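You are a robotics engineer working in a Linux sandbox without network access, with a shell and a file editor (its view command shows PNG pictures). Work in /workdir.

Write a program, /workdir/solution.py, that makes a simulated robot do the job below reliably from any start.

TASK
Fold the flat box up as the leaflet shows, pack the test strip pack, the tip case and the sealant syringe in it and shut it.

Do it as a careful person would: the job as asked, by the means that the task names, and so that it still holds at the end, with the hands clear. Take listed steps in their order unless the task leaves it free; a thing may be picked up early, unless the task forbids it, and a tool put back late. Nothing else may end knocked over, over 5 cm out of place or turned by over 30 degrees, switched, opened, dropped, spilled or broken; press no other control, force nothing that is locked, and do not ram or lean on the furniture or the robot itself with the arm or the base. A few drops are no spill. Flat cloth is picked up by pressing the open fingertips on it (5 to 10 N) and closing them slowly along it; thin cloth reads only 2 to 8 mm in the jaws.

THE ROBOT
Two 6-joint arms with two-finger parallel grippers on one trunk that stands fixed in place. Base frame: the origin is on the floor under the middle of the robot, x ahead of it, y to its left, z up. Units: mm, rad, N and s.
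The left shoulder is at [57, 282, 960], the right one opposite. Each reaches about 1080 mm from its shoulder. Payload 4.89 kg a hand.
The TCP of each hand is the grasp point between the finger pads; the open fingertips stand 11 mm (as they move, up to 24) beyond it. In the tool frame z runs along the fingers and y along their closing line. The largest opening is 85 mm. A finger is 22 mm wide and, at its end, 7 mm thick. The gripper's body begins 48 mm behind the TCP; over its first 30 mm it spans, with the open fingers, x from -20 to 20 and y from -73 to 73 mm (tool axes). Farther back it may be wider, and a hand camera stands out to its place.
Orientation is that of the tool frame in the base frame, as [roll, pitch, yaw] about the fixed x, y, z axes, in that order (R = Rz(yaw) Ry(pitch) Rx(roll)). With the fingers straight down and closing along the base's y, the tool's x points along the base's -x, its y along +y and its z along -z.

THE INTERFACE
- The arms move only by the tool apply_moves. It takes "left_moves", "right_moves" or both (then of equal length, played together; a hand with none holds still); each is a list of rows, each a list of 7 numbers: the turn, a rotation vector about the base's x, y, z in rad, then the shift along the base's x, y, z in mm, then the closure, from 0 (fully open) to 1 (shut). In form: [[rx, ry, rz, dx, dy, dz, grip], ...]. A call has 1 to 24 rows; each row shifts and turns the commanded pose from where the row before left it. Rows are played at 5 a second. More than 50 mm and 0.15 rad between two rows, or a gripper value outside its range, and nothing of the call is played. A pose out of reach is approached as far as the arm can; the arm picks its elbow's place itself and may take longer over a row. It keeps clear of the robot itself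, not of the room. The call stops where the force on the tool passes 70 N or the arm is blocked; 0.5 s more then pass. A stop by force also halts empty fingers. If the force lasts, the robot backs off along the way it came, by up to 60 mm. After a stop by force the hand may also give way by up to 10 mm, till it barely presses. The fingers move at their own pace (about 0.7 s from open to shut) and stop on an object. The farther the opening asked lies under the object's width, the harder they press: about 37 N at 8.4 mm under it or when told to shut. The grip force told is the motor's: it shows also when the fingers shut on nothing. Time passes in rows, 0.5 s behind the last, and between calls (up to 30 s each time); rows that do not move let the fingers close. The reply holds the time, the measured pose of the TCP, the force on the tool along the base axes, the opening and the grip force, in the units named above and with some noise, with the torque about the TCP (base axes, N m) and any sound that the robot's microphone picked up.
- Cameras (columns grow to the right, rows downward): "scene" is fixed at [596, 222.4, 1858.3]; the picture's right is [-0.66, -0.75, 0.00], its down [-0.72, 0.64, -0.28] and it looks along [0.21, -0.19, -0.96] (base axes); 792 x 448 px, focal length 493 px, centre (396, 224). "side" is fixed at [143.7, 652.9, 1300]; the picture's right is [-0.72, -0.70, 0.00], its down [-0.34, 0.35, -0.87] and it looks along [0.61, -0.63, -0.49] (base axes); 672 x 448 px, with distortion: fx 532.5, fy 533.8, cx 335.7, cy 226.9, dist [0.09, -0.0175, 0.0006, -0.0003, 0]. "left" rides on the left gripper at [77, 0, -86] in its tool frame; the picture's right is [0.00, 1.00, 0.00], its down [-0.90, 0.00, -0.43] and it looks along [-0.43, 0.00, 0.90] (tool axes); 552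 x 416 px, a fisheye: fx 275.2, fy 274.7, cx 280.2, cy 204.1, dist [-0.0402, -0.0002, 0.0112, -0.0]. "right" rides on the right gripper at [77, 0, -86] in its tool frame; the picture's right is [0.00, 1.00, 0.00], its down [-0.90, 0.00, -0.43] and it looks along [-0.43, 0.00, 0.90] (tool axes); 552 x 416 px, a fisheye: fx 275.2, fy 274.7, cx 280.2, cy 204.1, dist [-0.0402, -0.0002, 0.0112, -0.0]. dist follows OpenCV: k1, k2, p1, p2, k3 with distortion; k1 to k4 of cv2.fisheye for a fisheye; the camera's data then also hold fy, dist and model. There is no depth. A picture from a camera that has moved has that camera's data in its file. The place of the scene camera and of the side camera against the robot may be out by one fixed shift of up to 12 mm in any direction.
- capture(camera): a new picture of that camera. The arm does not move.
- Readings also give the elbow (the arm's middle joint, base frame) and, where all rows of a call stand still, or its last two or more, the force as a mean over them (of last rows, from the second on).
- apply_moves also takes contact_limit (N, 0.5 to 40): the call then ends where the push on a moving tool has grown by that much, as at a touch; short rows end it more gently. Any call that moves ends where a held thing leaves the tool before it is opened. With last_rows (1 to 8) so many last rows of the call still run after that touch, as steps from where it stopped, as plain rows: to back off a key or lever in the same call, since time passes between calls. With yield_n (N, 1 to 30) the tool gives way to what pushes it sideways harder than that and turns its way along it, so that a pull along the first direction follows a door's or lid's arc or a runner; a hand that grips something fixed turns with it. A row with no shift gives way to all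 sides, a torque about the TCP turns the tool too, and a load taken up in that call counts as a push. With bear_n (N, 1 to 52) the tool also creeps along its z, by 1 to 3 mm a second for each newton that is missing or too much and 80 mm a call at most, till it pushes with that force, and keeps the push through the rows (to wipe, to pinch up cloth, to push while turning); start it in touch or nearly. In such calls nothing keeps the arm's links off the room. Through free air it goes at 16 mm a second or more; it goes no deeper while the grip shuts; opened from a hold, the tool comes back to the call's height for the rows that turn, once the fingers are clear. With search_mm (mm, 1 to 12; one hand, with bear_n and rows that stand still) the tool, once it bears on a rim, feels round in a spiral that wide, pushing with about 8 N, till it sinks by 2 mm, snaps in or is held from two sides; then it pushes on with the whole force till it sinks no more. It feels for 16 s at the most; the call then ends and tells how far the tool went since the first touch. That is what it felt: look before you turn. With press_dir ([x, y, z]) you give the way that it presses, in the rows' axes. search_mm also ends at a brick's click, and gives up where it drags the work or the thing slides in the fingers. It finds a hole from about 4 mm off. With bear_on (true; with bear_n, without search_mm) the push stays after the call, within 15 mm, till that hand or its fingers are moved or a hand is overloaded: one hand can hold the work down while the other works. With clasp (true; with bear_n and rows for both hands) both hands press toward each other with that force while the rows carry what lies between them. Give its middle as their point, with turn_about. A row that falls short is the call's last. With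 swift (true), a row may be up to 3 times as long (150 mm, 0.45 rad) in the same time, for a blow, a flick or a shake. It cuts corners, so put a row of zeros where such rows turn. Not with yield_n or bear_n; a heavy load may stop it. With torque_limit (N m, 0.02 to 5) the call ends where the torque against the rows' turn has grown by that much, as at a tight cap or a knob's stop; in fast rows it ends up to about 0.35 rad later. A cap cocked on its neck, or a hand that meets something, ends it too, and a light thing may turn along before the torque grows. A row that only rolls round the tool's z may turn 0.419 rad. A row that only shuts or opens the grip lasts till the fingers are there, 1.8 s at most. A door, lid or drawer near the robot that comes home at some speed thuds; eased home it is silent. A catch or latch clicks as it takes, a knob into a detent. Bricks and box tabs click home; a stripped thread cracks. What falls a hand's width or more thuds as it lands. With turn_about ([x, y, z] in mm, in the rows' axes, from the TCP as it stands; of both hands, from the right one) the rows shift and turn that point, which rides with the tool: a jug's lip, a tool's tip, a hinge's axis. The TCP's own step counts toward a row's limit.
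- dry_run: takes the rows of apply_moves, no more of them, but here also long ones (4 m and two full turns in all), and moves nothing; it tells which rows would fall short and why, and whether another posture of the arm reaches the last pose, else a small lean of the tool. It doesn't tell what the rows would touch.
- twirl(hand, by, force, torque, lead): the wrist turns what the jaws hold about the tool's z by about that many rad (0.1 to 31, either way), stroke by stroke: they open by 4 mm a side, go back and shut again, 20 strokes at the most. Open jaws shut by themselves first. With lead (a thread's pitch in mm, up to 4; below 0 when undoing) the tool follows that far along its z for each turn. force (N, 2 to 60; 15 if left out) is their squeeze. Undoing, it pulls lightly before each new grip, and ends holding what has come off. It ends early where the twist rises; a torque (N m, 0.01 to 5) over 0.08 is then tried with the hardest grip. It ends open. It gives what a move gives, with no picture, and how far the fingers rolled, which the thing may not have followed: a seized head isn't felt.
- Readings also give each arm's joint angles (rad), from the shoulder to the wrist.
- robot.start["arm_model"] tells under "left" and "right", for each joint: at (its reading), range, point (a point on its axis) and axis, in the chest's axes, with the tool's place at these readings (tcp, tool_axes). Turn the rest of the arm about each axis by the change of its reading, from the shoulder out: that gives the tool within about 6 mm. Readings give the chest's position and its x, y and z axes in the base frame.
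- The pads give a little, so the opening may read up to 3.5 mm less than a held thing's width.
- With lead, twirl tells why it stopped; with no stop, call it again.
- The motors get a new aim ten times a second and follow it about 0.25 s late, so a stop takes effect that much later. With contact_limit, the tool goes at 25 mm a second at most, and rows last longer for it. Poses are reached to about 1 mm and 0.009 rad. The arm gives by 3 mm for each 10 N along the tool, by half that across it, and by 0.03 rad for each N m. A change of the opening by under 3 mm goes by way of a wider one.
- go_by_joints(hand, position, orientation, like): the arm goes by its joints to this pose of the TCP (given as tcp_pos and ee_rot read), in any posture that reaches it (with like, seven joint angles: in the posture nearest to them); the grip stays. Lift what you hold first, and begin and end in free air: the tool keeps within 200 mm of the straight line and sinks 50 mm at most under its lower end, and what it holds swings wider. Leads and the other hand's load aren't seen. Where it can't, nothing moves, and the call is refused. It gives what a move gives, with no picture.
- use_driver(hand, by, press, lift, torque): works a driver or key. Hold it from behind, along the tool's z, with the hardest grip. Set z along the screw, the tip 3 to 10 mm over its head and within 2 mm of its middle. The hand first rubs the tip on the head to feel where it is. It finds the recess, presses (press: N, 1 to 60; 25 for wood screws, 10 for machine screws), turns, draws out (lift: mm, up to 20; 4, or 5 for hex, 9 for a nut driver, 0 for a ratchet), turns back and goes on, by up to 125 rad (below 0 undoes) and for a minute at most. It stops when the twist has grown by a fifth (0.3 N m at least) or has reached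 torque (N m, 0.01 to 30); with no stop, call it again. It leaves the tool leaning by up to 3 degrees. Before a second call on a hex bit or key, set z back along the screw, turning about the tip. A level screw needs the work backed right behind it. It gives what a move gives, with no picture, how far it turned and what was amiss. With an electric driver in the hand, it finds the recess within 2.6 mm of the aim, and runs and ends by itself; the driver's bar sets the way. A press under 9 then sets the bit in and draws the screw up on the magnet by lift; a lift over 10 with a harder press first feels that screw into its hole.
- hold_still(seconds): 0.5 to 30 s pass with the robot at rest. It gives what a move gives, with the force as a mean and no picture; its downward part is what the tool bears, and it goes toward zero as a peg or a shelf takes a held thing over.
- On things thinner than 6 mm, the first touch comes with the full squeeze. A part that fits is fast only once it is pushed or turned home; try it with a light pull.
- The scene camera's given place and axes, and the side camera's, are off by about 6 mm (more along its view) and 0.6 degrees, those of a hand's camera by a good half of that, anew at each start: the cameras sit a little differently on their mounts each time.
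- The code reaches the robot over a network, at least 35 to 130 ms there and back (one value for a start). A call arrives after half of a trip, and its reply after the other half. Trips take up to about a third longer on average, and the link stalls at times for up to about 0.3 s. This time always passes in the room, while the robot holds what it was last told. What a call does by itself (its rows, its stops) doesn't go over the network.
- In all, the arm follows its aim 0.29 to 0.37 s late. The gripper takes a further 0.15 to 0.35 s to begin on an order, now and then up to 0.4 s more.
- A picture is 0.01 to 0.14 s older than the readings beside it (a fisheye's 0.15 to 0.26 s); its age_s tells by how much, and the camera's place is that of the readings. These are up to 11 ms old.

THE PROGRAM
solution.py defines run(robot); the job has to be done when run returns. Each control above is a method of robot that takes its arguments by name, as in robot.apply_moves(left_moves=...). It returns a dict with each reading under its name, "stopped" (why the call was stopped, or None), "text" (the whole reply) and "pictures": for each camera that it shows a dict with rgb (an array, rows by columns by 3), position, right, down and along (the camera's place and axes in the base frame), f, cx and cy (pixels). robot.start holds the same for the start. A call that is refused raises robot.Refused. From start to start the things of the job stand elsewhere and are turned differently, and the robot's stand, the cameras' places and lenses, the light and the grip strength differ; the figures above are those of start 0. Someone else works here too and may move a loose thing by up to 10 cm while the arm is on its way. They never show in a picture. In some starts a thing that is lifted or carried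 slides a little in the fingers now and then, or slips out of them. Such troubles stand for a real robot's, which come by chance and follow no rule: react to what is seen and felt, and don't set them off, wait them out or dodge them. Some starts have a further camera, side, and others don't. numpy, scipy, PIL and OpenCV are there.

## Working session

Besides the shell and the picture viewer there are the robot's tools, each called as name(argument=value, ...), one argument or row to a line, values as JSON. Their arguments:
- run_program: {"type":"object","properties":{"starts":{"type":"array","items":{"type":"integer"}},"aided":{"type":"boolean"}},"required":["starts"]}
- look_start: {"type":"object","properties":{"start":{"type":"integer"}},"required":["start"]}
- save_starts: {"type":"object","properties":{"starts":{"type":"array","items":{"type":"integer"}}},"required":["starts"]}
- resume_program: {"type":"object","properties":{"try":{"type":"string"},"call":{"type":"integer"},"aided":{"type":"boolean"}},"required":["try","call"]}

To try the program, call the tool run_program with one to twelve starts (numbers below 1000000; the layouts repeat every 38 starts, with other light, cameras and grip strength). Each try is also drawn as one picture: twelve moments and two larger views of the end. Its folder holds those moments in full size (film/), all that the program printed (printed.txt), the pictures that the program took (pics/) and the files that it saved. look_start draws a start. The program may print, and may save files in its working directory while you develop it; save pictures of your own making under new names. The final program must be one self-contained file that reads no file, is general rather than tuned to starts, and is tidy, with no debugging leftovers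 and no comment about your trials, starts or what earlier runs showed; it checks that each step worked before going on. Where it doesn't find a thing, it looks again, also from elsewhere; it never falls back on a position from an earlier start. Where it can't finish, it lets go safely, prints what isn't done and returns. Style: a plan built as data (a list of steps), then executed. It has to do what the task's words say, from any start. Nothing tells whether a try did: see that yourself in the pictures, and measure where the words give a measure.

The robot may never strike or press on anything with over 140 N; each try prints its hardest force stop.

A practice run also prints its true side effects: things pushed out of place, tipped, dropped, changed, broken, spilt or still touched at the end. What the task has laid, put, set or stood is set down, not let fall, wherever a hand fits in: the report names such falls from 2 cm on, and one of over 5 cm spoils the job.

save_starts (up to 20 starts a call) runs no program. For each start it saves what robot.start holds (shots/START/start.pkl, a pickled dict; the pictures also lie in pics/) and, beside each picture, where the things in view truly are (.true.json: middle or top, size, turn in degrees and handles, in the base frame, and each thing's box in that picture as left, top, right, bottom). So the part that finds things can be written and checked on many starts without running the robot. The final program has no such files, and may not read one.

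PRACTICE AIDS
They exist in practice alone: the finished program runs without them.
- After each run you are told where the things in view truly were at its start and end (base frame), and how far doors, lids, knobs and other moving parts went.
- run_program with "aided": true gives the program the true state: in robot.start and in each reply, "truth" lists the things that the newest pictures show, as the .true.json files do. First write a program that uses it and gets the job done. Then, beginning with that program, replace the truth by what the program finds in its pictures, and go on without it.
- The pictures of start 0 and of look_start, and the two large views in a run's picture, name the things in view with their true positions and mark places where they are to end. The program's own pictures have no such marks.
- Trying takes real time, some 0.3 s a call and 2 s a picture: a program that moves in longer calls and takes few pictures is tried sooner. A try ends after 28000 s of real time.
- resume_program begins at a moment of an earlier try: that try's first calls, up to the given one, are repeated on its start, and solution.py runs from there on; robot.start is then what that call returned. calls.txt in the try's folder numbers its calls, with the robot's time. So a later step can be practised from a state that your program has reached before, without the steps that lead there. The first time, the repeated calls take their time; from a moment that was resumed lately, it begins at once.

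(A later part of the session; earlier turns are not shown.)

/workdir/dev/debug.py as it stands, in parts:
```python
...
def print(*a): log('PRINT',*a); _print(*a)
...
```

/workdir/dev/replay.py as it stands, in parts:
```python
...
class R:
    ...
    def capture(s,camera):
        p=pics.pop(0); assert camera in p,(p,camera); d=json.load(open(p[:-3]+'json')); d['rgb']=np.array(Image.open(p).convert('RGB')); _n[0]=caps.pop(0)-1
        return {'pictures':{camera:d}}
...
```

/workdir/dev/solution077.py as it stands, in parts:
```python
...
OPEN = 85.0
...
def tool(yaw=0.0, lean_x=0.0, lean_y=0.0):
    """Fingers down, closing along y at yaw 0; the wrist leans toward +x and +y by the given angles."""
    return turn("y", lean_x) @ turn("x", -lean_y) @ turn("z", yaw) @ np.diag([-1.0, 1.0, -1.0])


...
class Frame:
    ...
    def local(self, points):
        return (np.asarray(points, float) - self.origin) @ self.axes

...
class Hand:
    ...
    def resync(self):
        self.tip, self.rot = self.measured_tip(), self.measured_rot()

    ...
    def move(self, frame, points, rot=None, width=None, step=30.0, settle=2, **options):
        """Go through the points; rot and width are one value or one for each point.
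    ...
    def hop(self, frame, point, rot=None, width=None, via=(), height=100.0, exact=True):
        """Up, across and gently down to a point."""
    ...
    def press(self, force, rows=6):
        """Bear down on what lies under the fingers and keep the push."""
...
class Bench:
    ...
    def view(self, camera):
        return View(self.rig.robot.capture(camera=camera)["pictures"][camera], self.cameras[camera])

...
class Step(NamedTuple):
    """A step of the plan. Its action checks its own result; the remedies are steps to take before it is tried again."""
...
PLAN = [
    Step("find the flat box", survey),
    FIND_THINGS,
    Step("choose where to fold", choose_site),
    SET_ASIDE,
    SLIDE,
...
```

View /workdir/runs/077_start7725/film.png

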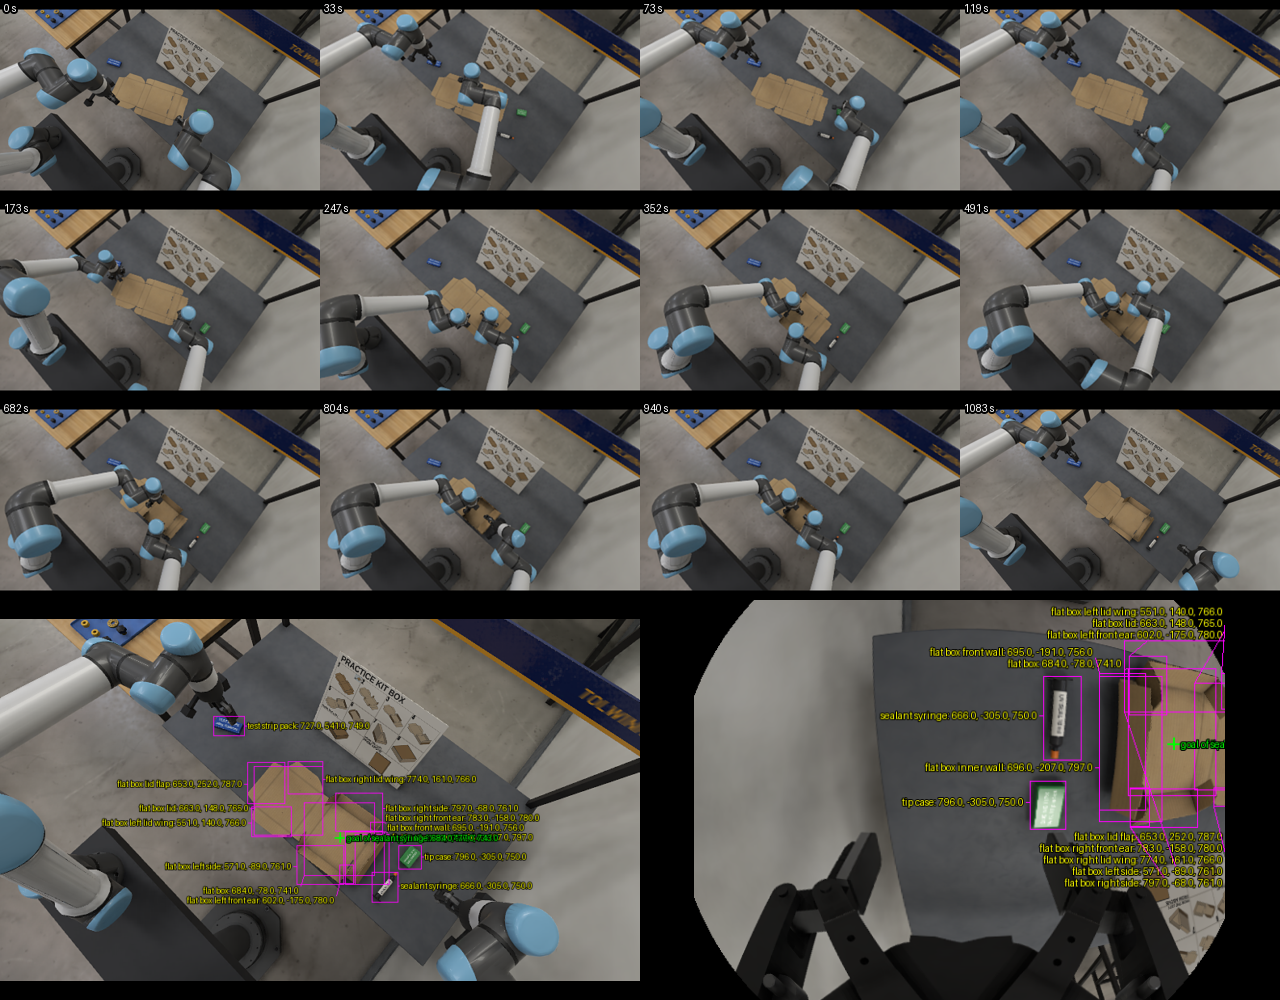

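```bash
cd /workdir && ls runs/077_start7725/pics | grep png | tail -30; wc -l runs/077_start7725/calls.txt; cat dev/mk dev/st dev/rg; cat dev/replay.py
```

```text
076_right.png
092_right.png
097_right.png
125_right.png
134_left.png
173_left.png
175_left.png
184_right.png
223_right.png
226_right.png
238_right.png
277_right.png
279_right.png
290_right.png
317_right.png
319_right.png
330_right.png
354_right.png
381_right.png
411_right.png
434_right.png
476_right.png
487_right.png
489_right.png
498_right.png
500_right.png
509_right.png
512_right.png
521_right.png
523_right.png
475 runs/077_start7725/calls.txt
#!/bin/bash
# mk [RUN STEP] [LAST] : debug build; with RUN STEP resumes with that run's saved state
cd /workdir; cat src/*.py dev/debug.py > solution.py
if [ -n "$2" ]; then python3 - $1 $2 >> solution.py <<'P'
import sys,glob
d=glob.glob(f'/workdir/runs/{sys.argv[1]}*')[0]; s=dict(eval(l) for l in open(d+'/states.txt'))[int(sys.argv[2])]
print(f'FIRST,STATE={sys.argv[2]},{s!r}'); print(d,'call',s['n'],file=sys.stderr)
P
shift; shift; fi
[ -n "$1" ] && echo "LAST=$1" >> solution.py
[ -n "$X" ] && echo "$X" >> solution.py
python3 -m py_compile solution.py
#!/bin/bash
# st RUN STEP [pattern]: log lines of one step
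for d in /workdir/runs/$1*; do echo "== $(basename $d)"; awk -v s=$2 '/^STEP/{n=$2} n==s' $d/log.txt | grep -E "${3:-=|FIT|!!|PRINT}" | cut -c1-${W:-120}; done
#!/bin/bash
# rg RUN FROM TO : log lines of these calls
for d in /workdir/runs/$1*; do awk -v a=$2 -v b=$3 '/^#/{n=substr($1,2)+0} n>=a && n<=b' $d/log.txt | cut -c1-${W:-140}; done
# replay.py RUN LAST: rebuild states.txt (bench state at each step's start) of an unaided try from its pictures; n = real call number of last capture
import glob,pickle,json,sys,os
from PIL import Image
D=glob.glob(f'/workdir/runs/{sys.argv[1]}*')[0]; os.chdir(D)
if os.path.exists('states.txt'): os.remove('states.txt')
exec(open('solution.py').read()+open('/workdir/dev/debug.py').read()); LAST=int(sys.argv[2]); SAVE=False
pics=[p for p in sorted(glob.glob('pics/*.png')) if '/000_' not in p]
caps=[int(l.split()[0]) for l in open('calls.txt') if 'capture' in l]
class R:
    class Refused(Exception): pass
    def __init__(s):
        s.start=pickle.load(open('/workdir/shots/0/start.pkl','rb')); s.r=dict(s.start); s.r['text']='click'; s.r['stopped']=None
    def capture(s,camera):
        p=pics.pop(0); assert camera in p,(p,camera); d=json.load(open(p[:-3]+'json')); d['rgb']=np.array(Image.open(p).convert('RGB')); _n[0]=caps.pop(0)-1
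        return {'pictures':{camera:d}}
    def apply_moves(s,**k):
        for h in ('left','right'):
            for r in k.get(h+'_moves',[]):
                s.r[h+'_tcp_pos']=np.add(s.r[h+'_tcp_pos'],r[3:6]); s.r[h+'_ee_rot']=(Rotation.from_rotvec(r[:3])*Rotation.from_euler('xyz',s.r[h+'_ee_rot'])).as_euler('xyz')
                s.r[h+'_grip_width']=max(10.5,85*(1-r[6]))
        return s.r
run(R())
```

```bash
cd /workdir && python3 -c "
from PIL import Image
ims=[Image.open(f'runs/077_start7725/pics/{n}_right.png').convert('RGB') for n in (319,354,381,411,434,476,487,489,523)]
W,H=ims[0].size
o=Image.new('RGB',(W*3,H*3))
for i,m in enumerate(ims): o.paste(m,((i%3)*W,(i//3)*H))
o.save('/tmp/m.png')"; sed -n 270,450p runs/077_start7725/calls.txt | cut -c1-110 | awk 'NR%1==0' | head -30; grep -n capture runs/077_start7725/calls.txt | tail -16
```

```text
270 624.0 s apply_moves
271 628.9 s apply_moves
272 629.0 s capture
273 633.0 s apply_moves
274 633.0 s capture
275 634.4 s apply_moves
276 637.5 s apply_moves
277 640.9 s apply_moves
278 645.7 s apply_moves
279 647.0 s apply_moves
280 648.8 s apply_moves
281 650.8 s apply_moves
282 652.5 s apply_moves
283 656.0 s apply_moves
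284 656.1 s capture
285 660.8 s apply_moves
286 664.9 s apply_moves
287 666.3 s apply_moves
288 668.2 s apply_moves
289 670.8 s apply_moves
290 672.9 s apply_moves
291 675.5 s apply_moves
292 676.8 s apply_moves
293 681.8 s apply_moves
294 683.9 s apply_moves
295 685.2 s apply_moves
296 687.2 s apply_moves
297 689.1 s apply_moves
298 691.1 s apply_moves
299 693.0 s apply_moves
272:272 629.0 s capture
274:274 633.0 s capture
284:284 656.1 s capture
307:307 708.1 s capture
332:332 768.8 s capture
361:361 839.4 s capture
383:383 889.7 s capture
423:423 973.3 s capture
433:433 994.8 s capture
435:435 998.8 s capture
444:444 1017.8 s capture
446:446 1021.8 s capture
455:455 1040.8 s capture
457:457 1044.8 s capture
466:466 1063.8 s capture
468:468 1067.9 s capture
```

View /tmp/m.png

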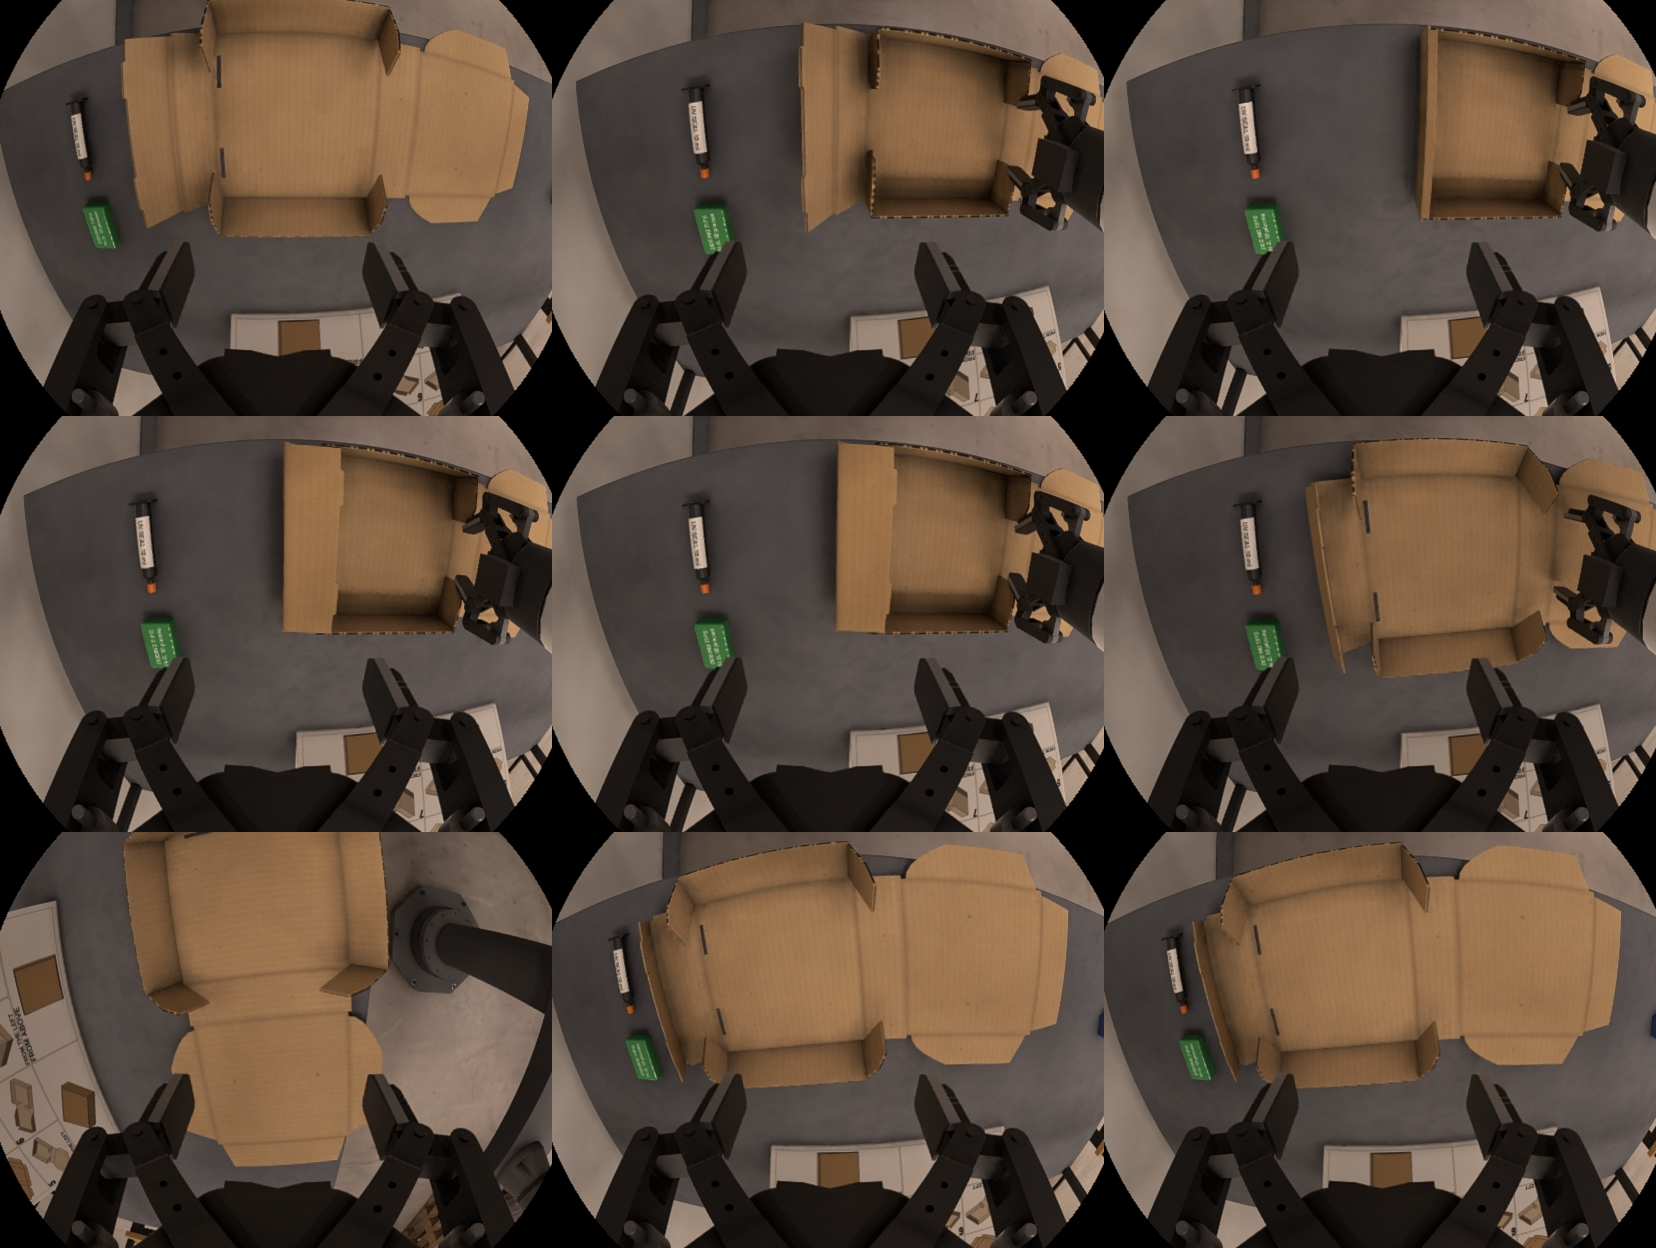

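```bash
cd /workdir && cat dev/debug.py; sed -n 307,362p runs/077_start7725/calls.txt | awk '{printf "%s:%s ",$1,$2}'; echo; python3 dev/replay.py 077_start7725 9 | tail -5; cat runs/077_start7725/states.txt | tail -1 | cut -c1-900; cat dev/x3.txt
```

```text
import pickle,base64,traceback
np.set_printoptions(precision=1,suppress=True,linewidth=200)
_log=open('log.txt','w')
def log(*a):
    _log.write(' '.join(map(str,a))+'\n'); _log.flush()
SH={'left front ear':'LFE','right front ear':'RFE','left back ear':'LBE','right back ear':'RBE','left side':'LS','right side':'RS','front wall':'FW','wall top':'WT','inner wall':'IW','back wall':'BW','lid':'LID','left lid wing':'LW','right lid wing':'RW','lid flap':'FL'}
_st={}; _job=[None]; _n=[0]
def _truth(r):
    o=''
    for t in r.get('truth',[]):
        n=t['name'][9:]
        if n in SH: k,v=SH[n],round(t['now'])
        elif 'tilt' in t: k,v=t['name'].split()[-1],tuple(int(x) for x in (*t['centre'],t['yaw'],t['tilt']))
        else: continue
        if np.abs(np.subtract(_st.get(k,0),v)).max()>(1 if n in SH else 0): o+=f' {k}={v}'.replace(', ',','); _st[k]=v
    return o
class Spy:
    def __init__(s,r): s.r=r; s.start=r.start; s.Refused=r.Refused; log('start',_truth(r.start))
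    def __getattr__(s,k): return getattr(s.r,k)
    def capture(s,**k):
        r=s.r.capture(**k); _n[0]+=1
        log(f'#{_n[0]} cap',k['camera'],_truth(r))
        return r
    def apply_moves(s,**k):
        r=s.r.apply_moves(**k); _n[0]+=1; j=_job[0]
        j.rig.reply=r; fr=j.box or ROOM
        for h in j.rig.hands:
            if h.name+'_moves' in k:
                ex=[l for l in r['text'].split('\n') if 'out of reach' in l or not l.startswith(('left_','right_','left joints','right joints','chest','clock','stops so far'))]
                f=lambda v:','.join(f'{x:.0f}' for x in v)
                log(f"#{_n[0]} {r['clock']:.0f}s",h.name[0],f(fr.local(h.measured_tip())),'F',f(h.force(fr)),f"w{float(h.read('grip_width')):.0f}"+_truth(r),('!! '+' '.join(ex)[:150]) if ex else '')
        return r
_fit=fit_box
def fit_box(views,frame,angles,creases=(),mounts=(),**k):
    pickle.dump(([(v.picture,v.mount.copy(),[c.grey for c in _job[0].cameras.values() if c.mount is v.mount][0]) for v in views],(frame.x,frame.y,frame.yaw,frame.mirror),angles,creases),open(f'fit{_n[0]}.pkl','wb')) if SAVE else 0
    b,a,s=_fit(views,frame,angles,creases,mounts,**k)
    log(f'FIT#{_n[0]} {b.x:.1f} {b.y:.1f} {b.yaw:.1f} q{s:.2f}',{c:round(a[c]) for c in creases} or '',*mounts,'true',_st.get('box'))
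    return b,a,s
def state(b):
    f=lambda p:p and (float(p.x),float(p.y),float(p.yaw),p.mirror)
    return dict(edge=b.edge and float(b.edge),box=f(b.box),site=f(b.site),angles={k:float(v) for k,v in b.angles.items()},places={t.name:f(p) for t,p in b.places.items()},
      cams={n:(c.mount.tolist(),c.grey and [float(g) for g in c.grey]) for n,c in b.cameras.items()},n=_n[0],w=[h.width for h in b.rig.hands])
def restore(b,s):
    f=lambda p:p and Frame(*p)
    b.edge,b.box,b.site,b.angles=s['edge'],f(s['box']),f(s['site']),s['angles']; _n[0]=s['n']
    b.places={t:f(s['places'][t.name]) for t in THINGS if t.name in s['places']}
    for n,(m,g) in s['cams'].items(): b.cameras[n].mount[:]=m; b.cameras[n].grey=g
    for h,w in zip(b.rig.hands,s['w']): h.width=w; h.resync()
    if b.box: b.front,b.rear=(b.rig.right,b.rig.left)[::b.box.mirror]
_print=print
def print(*a): log('PRINT',*a); _print(*a)
_attempt=attempt
def attempt(bench,step):
    title=step.title
    i=[p[0] for p in PLAN].index(title); _job[0]=bench
    if i<FIRST or i>LAST: return True
    if i==FIRST and STATE: restore(bench,STATE)
    log('STEP',i,title,'call',_n[0],'edge',bench.edge); open('states.txt','a').write(repr((i,state(bench)))+'\n')
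    return _attempt(bench,step)
_run=run
def run(robot):
    try: _run(Spy(robot))
    except Exception: log('CRASH = '+' | '.join(traceback.format_exc().split('\n')[-8:])); print('CRASH')
FIRST,LAST,STATE,SAVE=0,99,None,True
_sa=search_angle
def search_angle(views,frame,angles,crease):
    r=_sa(views,frame,angles,crease); log('ANG',crease,r); return r
307:708.1 308:710.1 309:714.0 310:715.3 311:716.7 312:722.0 313:727.6 314:731.9 315:734.0 316:735.3 317:737.0 318:738.4 319:741.4 320:744.3 321:746.1 322:748.2 323:751.3 324:753.4 325:755.6 326:757.6 327:759.5 328:763.3 329:765.0 330:767.2 331:768.7 332:768.8 333:772.8 334:774.2 335:776.8 336:778.1 337:780.3 338:785.5 339:787.2 340:789.7 341:791.1 342:795.2 343:799.0 344:803.5 345:805.1 346:806.8 347:810.0 348:812.6 349:815.4 350:817.1 351:819.2 352:821.2 353:823.4 354:825.5 355:827.5 356:829.5 357:833.2 358:835.6 359:837.7 360:839.3 361:839.4 362:841.8 
roll the front wall over into its slots: the box does not look as it should
roll the front wall over into its slots: the box does not look as it should
roll the front wall over into its slots: the box does not look as it should
roll the front wall over into its slots: the box does not look as it should
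Not done: roll the front wall over into its slots; fold up the lid's wings and flap; fold up the back wall; pack the test strip pack; pack the tip case; pack the sealant syringe; shut the lid
(9, {'edge': 548.75, 'box': (660.7919488436055, -19.607257560503218, -0.39958984135648007, 1), 'site': (669.75, -20.0, 0.0, 1), 'angles': {'floor': 0.0, 'front wall': 48.185611529410316, 'wall top': 15.47489400929349, 'inner wall': 0.0, 'back wall': 0.0, 'lid': 0.0, 'flap': 0.0, 'near side': 52.40607515708031, 'near back ear': 93.81197201764485, 'near front ear': 91.46330244808101, 'near wing': 0.0, 'far side': 53.57346576847946, 'far back ear': 91.57155913017355, 'far front ear': 90.67909529533098, 'far wing': 0.0}, 'places': {'test strip pack': (726.1538696289062, 541.7307739257812, 112.61986541748047, 1), 'tip case': (796.25, -305.0, 180.0, 1), 'sealant syringe': (666.2446096522872, -303.05729569275115, 179.0, 1)}, 'cams': {'left': ([-1.8856378971229337, 1.3413847001981714, -7.07178636827365, -0.035467242069958105, 0.043519686282685065, -0.16965468457384675], [-0.043238308280706406, 0
_sq=squeeze_wall; _mode=['spring','trouble','nopress']; _cur=[None]
def squeeze_wall(hand,box):
    m=_cur[0]=_mode.pop(0) if _mode else None
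    log('PRINT test',m)
    if m=='spring':
        hand.move(box,(0,-80,14),width=24,step=2,settle=15); hand.move(box,(0,-82,15),width=40,settle=4); return -84.0
    if m=='trouble':
        hand.move(box,(0,-82,14),width=20,step=2,settle=15); hand.move(box,(0,-82,15),width=40,settle=4); raise Trouble('TEST')
    return _sq(hand,box)
_pr=Hand.press
def press(self,force,rows=6):
    if rows==22 and _cur[0]=='nopress': return
    return _pr(self,force,rows)
Hand.press=press
```

```bash
cd /workdir && cat > solution.py <<'E'
import numpy as np
def run(robot):
    r=robot.start
    print(r['text'][:1500])
    for i in range(2):
        r=robot.capture(camera='scene') if i else r
        for t in r.get('truth',[]):
            if t['name'].startswith('flat box') and ('wall' in t['name'] or 'side' in t['name'] or 'ear' in t['name'] or t['name']=='flat box'): print(t['name'],t.get('now'),t.get('centre'),t.get('yaw'),t.get('tilt'))
E
```

```text
(no output)
```

resume_program(
  try="077_start7725",
  call=338,
  aided=true,
)

```text
start 7725: the program ran to its end; ended at 786 s after 1 calls; force stops 0; side effects: kit box inner is still touched; kit box right back ear is still touched; kit box left back ear is still touched; picture: runs/078_start7725/film.png
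truly, at the start (base frame, mm): flat box middle [732.0, 67.0, 741.0], turned 22.0 degrees; test strip pack middle [727.0, 541.0, 749.0], turned -67.0 degrees; flat box inside top [732.0, 68.0, 743.0], turned 22.0 degrees; tip case middle [869.0, -220.0, 750.0], turned 119.0 degrees; sealant syringe middle [667.0, -239.0, 750.0], turned 26.0 degrees; flat box left front ear middle [663.0, -88.0, 741.0], turned to -0.0 degrees (shut 90.0, open 0.0); flat box inner wall middle [797.0, -95.0, 741.0], turned to -0.0 degrees (shut 90.0, open 0.0); flat box wall top middle [787.0, -69.0, 741.0], turned to -0.0 degrees (shut 90.0, open 0.0); flat box left lid wing middle [541.0, 241.0, 741.0], turned to 0.0 degrees (shut 90.0, open 0.0); flat box front wall middle [776.0, -42.0, 741.0], turned to -0.0 degrees (shut 90.0, open 0.0); flat box left back ear middle [575.0, 130.0, 741.0], turned to 0.0 degrees (shut 90.0, open 0.0); flat box left side middle [619.0, 21.0, 741.0], turned to 0.0 degrees (shut 90.0, open 0.0); flat box lid middle [647.0, 280.0, 741.0], turned to 0.0 degrees (shut 90.0, open 0.0); flat box back wall middle [688.0, 176.0, 741.0], turned to -0.0 degrees (shut 90.0, open 0.0); flat box lid flap middle [606.0, 379.0, 741.0], turned to 0.0 degrees (shut 90.0, open 0.0); flat box right front ear middle [889.0, 3.0, 741.0], turned to -0.0 degrees (shut 90.0, open 0.0)
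truly, at the end (base frame, mm): flat box middle [662.0, -16.0, 741.0], turned 0.0 degrees; test strip pack middle [727.0, 541.0, 749.0], turned -67.0 degrees; flat box inside top [662.0, -15.0, 743.0], turned 0.0 degrees; tip case middle [796.0, -305.0, 750.0], turned -180.0 degrees; sealant syringe middle [666.0, -305.0, 750.0], turned 90.0 degrees; flat box inner wall middle [662.0, -111.0, 791.0], turned to 78.8 degrees (shut 90.0, open 0.0); flat box wall top middle [661.0, -137.0, 787.0], turned to 43.0 degrees (shut 90.0, open 0.0); flat box back wall middle [663.0, 101.0, 741.0], turned to 0.1 degrees (shut 90.0, open 0.0); flat box front wall middle [662.0, -123.0, 762.0], turned to 54.7 degrees (shut 90.0, open 0.0); flat box left back ear middle [596.0, 70.0, 766.0], turned to 94.1 degrees (shut 90.0, open 0.0); flat box right back ear middle [730.0, 70.0, 766.0], turned to 93.5 degrees (shut 90.0, open 0.0); flat box left front ear middle [595.0, -104.0, 766.0], turned to 89.5 degrees (shut 90.0, open 0.0); flat box right front ear middle [728.0, -105.0, 766.0], turned to 89.4 degrees (shut 90.0, open 0.0); flat box left side middle [567.0, -16.0, 767.0], turned to 92.0 degrees (shut 90.0, open 0.0); flat box right side middle [758.0, -17.0, 767.0], turned to 92.0 degrees (shut 90.0, open 0.0); flat box lid middle [664.0, 213.0, 742.0], turned to -0.1 degrees (shut 90.0, open 0.0)
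truly, parts that move: flat box left front ear turns from 90 (shut) to 0 (open) degrees: -0 at the start, -0 to 158.5 on the way, 89.5 at the end; flat box inner wall turns from 90 (shut) to 0 (open) degrees: -0 at the start, -0.4 to 112.4 on the way, 78.8 at the end; flat box wall top turns from 90 (shut) to 0 (open) degrees: -0 at the start, -0 to 98.1 on the way, 43 at the end; flat box left lid wing turns from 90 (shut) to 0 (open) degrees: 0 at the start, -0.4 to 0.2 on the way, 0.2 at the end; flat box front wall turns from 90 (shut) to 0 (open) degrees: -0 at the start, -0 to 90.8 on the way, 54.7 at the end; flat box left back ear turns from 90 (shut) to 0 (open) degrees: 0 at the start, -0.1 to 158.1 on the way, 94.1 at the end; flat box left side turns from 90 (shut) to 0 (open) degrees: 0 at the start, -0.1 to 92 on the way, 92 at the end; flat box lid turns from 90 (shut) to 0 (open) degrees: 0 at the start, -0.1 to 0.2 on the way, -0.1 at the end
clock: 785.5
left_tcp_pos: [661.7, 68.0, 784.1]
left_ee_rot: [3.138, 0.002, 1.567]
left_ft_force: [0.3, 0.4, 8.2]
left_mean force: [0.59, 0.18, 8.16]
left_still pressing with: 9
left_wrist_torque: [0.02, 0.01, -0.03]
left_grip_width: 87.7
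left_finger_force: 1.0
left_joint angles: [0.335, 0.73, 0.0, 1.538, 2.271, 1.569, -1.239]
left_elbow: [323.4, 319.1, 1277.6]
right_tcp_pos: [660.6, -103.9, 817.0]
right_ee_rot: [-3.137, 0.012, -1.573]
right_ft_force: [-8.5, 0.3, 34.0]
right_mean force: [-8.4, -2.44, 31.74]
right_still pressing with: 35
right_wrist_torque: [0.35, 0.18, 0.11]
right_grip_width: 0.0
right_finger_force: 32.0
right_joint angles: [0.281, 0.646, 0.0, 1.592, 2.244, 1.56, -1.288]
right_elbow: [302.8, -341.2, 1299.2]
right joints allow a turn about the tool's z of: [4.189, -1.745]
chest position: [-1.0, 0.1, 960.0]
chest axes: [[1.0, 0.0, 0.0011], [0.0, 1.0, -0.0001], [-0.0011, 0.0001, 1.0]]
flat box None [662.0, -16.0, 741.0] 0.0 0
flat box inside None None 0.0 None
flat box inner wall 78.8 [662.0, -111.0, 791.0] None None
flat box wall top 43.0 [661.0, -137.0, 787.0] None None
flat box back wall 0.1 [663.0, 101.0, 741.0] None None
flat box front wall 54.7 [662.0, -123.0, 762.0] None None
flat box left back ear 94.1 [596.0, 70.0, 766.0] None None
flat box right back ear 93.5 [730.0, 70.0, 766.0] None None
flat box left front ear 89.5 [595.0, -104.0, 766.0] None None
flat box right front ear 89.4 [728.0, -105.0, 766.0] None None
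flat box left side 92.0 [567.0, -16.0, 767.0] None None
flat box right side 92.0 [758.0, -17.0, 767.0] None None
flat box None [662.0, -16.0, 741.0] 0.0 0
flat box inside None None 0.0 None
flat box inner wall 78.8 [662.0, -111.0, 791.0] None None
flat box wall top 43.0 [661.0, -137.0, 787.0] None None
flat box back wall 0.1 [663.0, 101.0, 741.0] None None
flat box front wall 54.7 [662.0, -123.0, 762.0] None None
flat box left back ear 94.1 [596.0, 70.0, 766.0] None None
flat box right back ear 93.5 [730.0, 70.0, 766.0] None None
flat box left front ear 89.5 [595.0, -104.0, 766.0] None None
flat box right front ear 89.4 [728.0, -105.0, 766.0] None None
flat box left side 92.0 [567.0, -16.0, 767.0] None None
flat box right side 92.0 [758.0, -17.0, 767.0] None None
```

```bash
cd /workdir && cat > solution.py <<'E'
def show(r):
    print(r['clock'],r['right_tcp_pos'],r['right_ft_force'],r['right_grip_width'],{t['name'][9:]:t.get('now') for t in r.get('truth',[]) if t['name'][9:] in ('inner wall','wall top','front wall')})
def run(robot):
    show(robot.start)
    for i in range(6):
        show(robot.capture(camera='scene'))
        robot.hold_still(seconds=2)
E
```

```text
(no output)
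```

resume_program(
  try="077_start7725",
  call=332,
  aided=true,
)

```text
start 7725: the program crashed; ended at 769 s after 1 calls; force stops 0; side effects: kit box right back ear is still touched; kit box left back ear is still touched; picture: runs/079_start7725/film.png
truly, at the start (base frame, mm): flat box middle [732.0, 67.0, 741.0], turned 22.0 degrees; test strip pack middle [727.0, 541.0, 749.0], turned -67.0 degrees; flat box inside top [732.0, 68.0, 743.0], turned 22.0 degrees; tip case middle [869.0, -220.0, 750.0], turned 119.0 degrees; sealant syringe middle [667.0, -239.0, 750.0], turned 26.0 degrees; flat box left front ear middle [663.0, -88.0, 741.0], turned to -0.0 degrees (shut 90.0, open 0.0); flat box inner wall middle [797.0, -95.0, 741.0], turned to -0.0 degrees (shut 90.0, open 0.0); flat box wall top middle [787.0, -69.0, 741.0], turned to -0.0 degrees (shut 90.0, open 0.0); flat box left lid wing middle [541.0, 241.0, 741.0], turned to 0.0 degrees (shut 90.0, open 0.0); flat box front wall middle [776.0, -42.0, 741.0], turned to -0.0 degrees (shut 90.0, open 0.0); flat box left back ear middle [575.0, 130.0, 741.0], turned to 0.0 degrees (shut 90.0, open 0.0); flat box left side middle [619.0, 21.0, 741.0], turned to 0.0 degrees (shut 90.0, open 0.0); flat box lid middle [647.0, 280.0, 741.0], turned to 0.0 degrees (shut 90.0, open 0.0); flat box back wall middle [688.0, 176.0, 741.0], turned to -0.0 degrees (shut 90.0, open 0.0); flat box lid flap middle [606.0, 379.0, 741.0], turned to 0.0 degrees (shut 90.0, open 0.0); flat box right front ear middle [889.0, 3.0, 741.0], turned to -0.0 degrees (shut 90.0, open 0.0)
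truly, at the end (base frame, mm): flat box middle [662.0, -16.0, 741.0], turned 0.0 degrees; test strip pack middle [727.0, 541.0, 749.0], turned -67.0 degrees; flat box inside top [662.0, -15.0, 743.0], turned 0.0 degrees; tip case middle [796.0, -305.0, 750.0], turned -180.0 degrees; sealant syringe middle [666.0, -305.0, 750.0], turned 90.0 degrees; flat box back wall middle [663.0, 101.0, 741.0], turned to 0.1 degrees (shut 90.0, open 0.0); flat box left back ear middle [595.0, 70.0, 766.0], turned to 94.1 degrees (shut 90.0, open 0.0); flat box right back ear middle [730.0, 70.0, 766.0], turned to 93.4 degrees (shut 90.0, open 0.0); flat box left side middle [566.0, -16.0, 767.0], turned to 91.8 degrees (shut 90.0, open 0.0); flat box right side middle [758.0, -17.0, 767.0], turned to 91.5 degrees (shut 90.0, open 0.0); flat box lid middle [664.0, 213.0, 742.0], turned to -0.0 degrees (shut 90.0, open 0.0); flat box wall top middle [661.0, -105.0, 794.0], turned to 69.6 degrees (shut 90.0, open 0.0); flat box inner wall middle [661.0, -101.0, 770.0], turned to 108.6 degrees (shut 90.0, open 0.0); flat box front wall middle [661.0, -108.0, 767.0], turned to 89.8 degrees (shut 90.0, open 0.0); flat box left front ear middle [595.0, -104.0, 766.0], turned to 89.6 degrees (shut 90.0, open 0.0); flat box right front ear middle [728.0, -105.0, 766.0], turned to 89.6 degrees (shut 90.0, open 0.0)
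truly, parts that move: flat box left front ear turns from 90 (shut) to 0 (open) degrees: -0 at the start, -0 to 158.5 on the way, 89.6 at the end; flat box inner wall turns from 90 (shut) to 0 (open) degrees: -0 at the start, -0.4 to 112.4 on the way, 108.6 at the end; flat box wall top turns from 90 (shut) to 0 (open) degrees: -0 at the start, -0 to 98.1 on the way, 69.6 at the end; flat box left lid wing turns from 90 (shut) to 0 (open) degrees: 0 at the start, -0.4 to 0.2 on the way, 0.2 at the end; flat box front wall turns from 90 (shut) to 0 (open) degrees: -0 at the start, -0 to 90.8 on the way, 89.8 at the end; flat box left back ear turns from 90 (shut) to 0 (open) degrees: 0 at the start, -0.1 to 158.1 on the way, 94.1 at the end; flat box left side turns from 90 (shut) to 0 (open) degrees: 0 at the start, -0.1 to 92 on the way, 91.8 at the end; flat box lid turns from 90 (shut) to 0 (open) degrees: 0 at the start, -0.1 to 0.2 on the way, -0 at the end
768.8 [698.4, -148.9, 948.3] [0.1, 0.5, 0.3] 85.2 {'wall top': 69.6, 'inner wall': 108.7, 'front wall': 89.8}
Traceback (most recent call last):
  File "solution.py", line 6, in run
    show(robot.capture(camera='scene'))
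    ~~~~^^^^^^^^^^^^^^^^^^^^^^^^^^^^^^^
  File "solution.py", line 2, in show
    print(r['clock'],r['right_tcp_pos'],r['right_ft_force'],r['right_grip_width'],{t['name'][9:]:t.get('now') for t in r.get('truth',[]) if t['name'][9:] in ('inner wall','wall top','front wall')})
          ~^^^^^^^^^
KeyError: 'clock'
```

```bash
cd /workdir && cat > /tmp/x.txt <<'E'
def part(bench):
    hand,box=bench.front,bench.box
    hand.width=OPEN; hand.resync(); bench.rear.width=OPEN; bench.rear.resync()
    wall=box.local([660.6,-103.9,0])[1]; log('wall',wall)
    hand.move(box, (0, wall, 100), tool(90), 0)
    hand.hop(box, (0, wall, 64), tool(90))
    bench.view('scene')
    for z in (60,58,57,56,55):
        hand.move(box, (0, wall, z), step=2); bench.view('scene')
    hand.press(35, rows=22); bench.view('scene')
PLAN[9]=Step(PLAN[9].title,part)
E
X="$(cat /tmp/x.txt)" dev/mk 077_start7725 9 9; ls runs | tail -30 | tr '\n' ' '; grep -l "STEP 9" runs/*/log.txt | tail -20
```

```text
068_start107 069_start310999 070_start310999 071_start1141 071_start1182 071_start1223 071_start1264 071_start1305 071_start1346 071_start1387 071_start1428 071_start1469 071_start1510 071_start1551 071_start1592 076_start3068 077_start7602 077_start7643 077_start7684 077_start7725 077_start7766 077_start7807 077_start7848 077_start7889 077_start7930 077_start7971 077_start8012 077_start8053 078_start7725 079_start7725 runs/057_start92/log.txt
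runs/057_start93/log.txt
runs/057_start94/log.txt
runs/057_start95/log.txt
runs/057_start97/log.txt
runs/057_start98/log.txt
runs/057_start99/log.txt
runs/063_start101/log.txt
runs/063_start102/log.txt
runs/063_start103/log.txt
runs/063_start104/log.txt
runs/063_start105/log.txt
runs/063_start106/log.txt
runs/063_start78/log.txt
runs/063_start94/log.txt
runs/065_start107/log.txt
runs/066_start107/log.txt
runs/067_start107/log.txt
runs/068_start107/log.txt
runs/077_start7725/log.txt/workdir/runs/077_start7725 call 274
```

resume_program(
  try="077_start7725",
  call=332,
  aided=true,
)

```text
start 7725: the program ran to its end; ended at 793 s after 18 calls; force stops 0; side effects: kit box inner is still touched; kit box right back ear is still touched; kit box left back ear is still touched; picture: runs/080_start7725/film.png
truly, at the start (base frame, mm): flat box middle [732.0, 67.0, 741.0], turned 22.0 degrees; test strip pack middle [727.0, 541.0, 749.0], turned -67.0 degrees; flat box inside top [732.0, 68.0, 743.0], turned 22.0 degrees; tip case middle [869.0, -220.0, 750.0], turned 119.0 degrees; sealant syringe middle [667.0, -239.0, 750.0], turned 26.0 degrees; flat box left front ear middle [663.0, -88.0, 741.0], turned to -0.0 degrees (shut 90.0, open 0.0); flat box inner wall middle [797.0, -95.0, 741.0], turned to -0.0 degrees (shut 90.0, open 0.0); flat box wall top middle [787.0, -69.0, 741.0], turned to -0.0 degrees (shut 90.0, open 0.0); flat box left lid wing middle [541.0, 241.0, 741.0], turned to 0.0 degrees (shut 90.0, open 0.0); flat box front wall middle [776.0, -42.0, 741.0], turned to -0.0 degrees (shut 90.0, open 0.0); flat box left back ear middle [575.0, 130.0, 741.0], turned to 0.0 degrees (shut 90.0, open 0.0); flat box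 left side middle [619.0, 21.0, 741.0], turned to 0.0 degrees (shut 90.0, open 0.0); flat box lid middle [647.0, 280.0, 741.0], turned to 0.0 degrees (shut 90.0, open 0.0); flat box back wall middle [688.0, 176.0, 741.0], turned to -0.0 degrees (shut 90.0, open 0.0); flat box lid flap middle [606.0, 379.0, 741.0], turned to 0.0 degrees (shut 90.0, open 0.0); flat box right front ear middle [889.0, 3.0, 741.0], turned to -0.0 degrees (shut 90.0, open 0.0)
truly, at the end (base frame, mm): flat box middle [662.0, -16.0, 741.0], turned 0.0 degrees; test strip pack middle [727.0, 541.0, 749.0], turned -67.0 degrees; flat box inside top [662.0, -15.0, 743.0], turned 0.0 degrees; tip case middle [796.0, -305.0, 750.0], turned -180.0 degrees; sealant syringe middle [666.0, -305.0, 750.0], turned 90.0 degrees; flat box inner wall middle [662.0, -111.0, 792.0], turned to 80.3 degrees (shut 90.0, open 0.0); flat box wall top middle [661.0, -136.0, 787.0], turned to 41.4 degrees (shut 90.0, open 0.0); flat box back wall middle [663.0, 101.0, 741.0], turned to 0.1 degrees (shut 90.0, open 0.0); flat box front wall middle [662.0, -122.0, 763.0], turned to 55.9 degrees (shut 90.0, open 0.0); flat box left back ear middle [596.0, 70.0, 766.0], turned to 94.1 degrees (shut 90.0, open 0.0); flat box right back ear middle [730.0, 70.0, 766.0], turned to 93.5 degrees (shut 90.0, open 0.0); flat box left side middle [567.0, -16.0, 767.0], turned to 92.0 degrees (shut 90.0, open 0.0); flat box right side middle [758.0, -17.0, 767.0], turned to 92.0 degrees (shut 90.0, open 0.0); flat box lid middle [664.0, 213.0, 742.0], turned to -0.0 degrees (shut 90.0, open 0.0); flat box left lid wing middle [552.0, 217.0, 742.0], turned to 0.1 degrees (shut 90.0, open 0.0); flat box right lid wing middle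 [776.0, 216.0, 742.0], turned to 0.1 degrees (shut 90.0, open 0.0)
truly, parts that move: flat box left front ear turns from 90 (shut) to 0 (open) degrees: -0 at the start, -0 to -0 on the way, -0 at the end; flat box inner wall turns from 90 (shut) to 0 (open) degrees: -0 at the start, -0 to 108.7 on the way, 80.3 at the end; flat box wall top turns from 90 (shut) to 0 (open) degrees: -0 at the start, -0 to 69.6 on the way, 41.4 at the end; flat box left lid wing turns from 90 (shut) to 0 (open) degrees: 0 at the start, 0 to 0.2 on the way, 0.1 at the end; flat box front wall turns from 90 (shut) to 0 (open) degrees: -0 at the start, -0 to 89.8 on the way, 55.9 at the end; flat box left back ear turns from 90 (shut) to 0 (open) degrees: 0 at the start, 0 to 94.1 on the way, 94.1 at the end; flat box left side turns from 90 (shut) to 0 (open) degrees: 0 at the start, 0 to 92 on the way, 92 at the end; flat box lid turns from 90 (shut) to 0 (open) degrees: 0 at the start, 0 to 0 on the way, -0 at the end
The box is folded, packed and shut.
```

```bash
cd /workdir && cat runs/080*/log.txt | cut -c1-200
```

```text
start  box=(662,-16,741,0,0) pack=(727,541,749,-67,0) case=(796,-305,750,-180,0) syringe=(666,-305,750,90,0) LBE=94 RBE=93 LS=92 RS=92 WT=70 IW=109 FW=90
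STEP 9 roll the front wall over into its slots call 274 edge 548.75
wall -84.29203116607876
#275 773s r 1,-84,102 F 1,-0,-0 w0 IW=65 WT=54 FW=52 
#276 774s r 1,-84,102 F -1,-1,-0 w0 
#277 777s r 0,-84,66 F -1,1,-0 w0 
#278 778s r -0,-84,64 F 0,-0,0 w0 
#279 cap scene 
#280 780s r 0,-85,60 F 0,1,1 w0 
#281 cap scene 
#282 781s r -0,-85,58 F 0,1,-0 w0 
#283 cap scene 
#284 783s r -0,-85,56 F -0,1,0 w0 
#285 cap scene 
#286 784s r -0,-85,56 F 1,0,0 w0 
#287 cap scene 
#288 786s r -0,-84,55 F -0,-0,0 w0 WT=56 
#289 cap scene 
#290 791s r 0,-83,53 F -9,-0,36 w0 IW=80 WT=42 FW=55 
#291 792s r 0,-83,53 F -2,1,36 w0 
#292 cap scene 
PRINT The box is folded, packed and shut.
```

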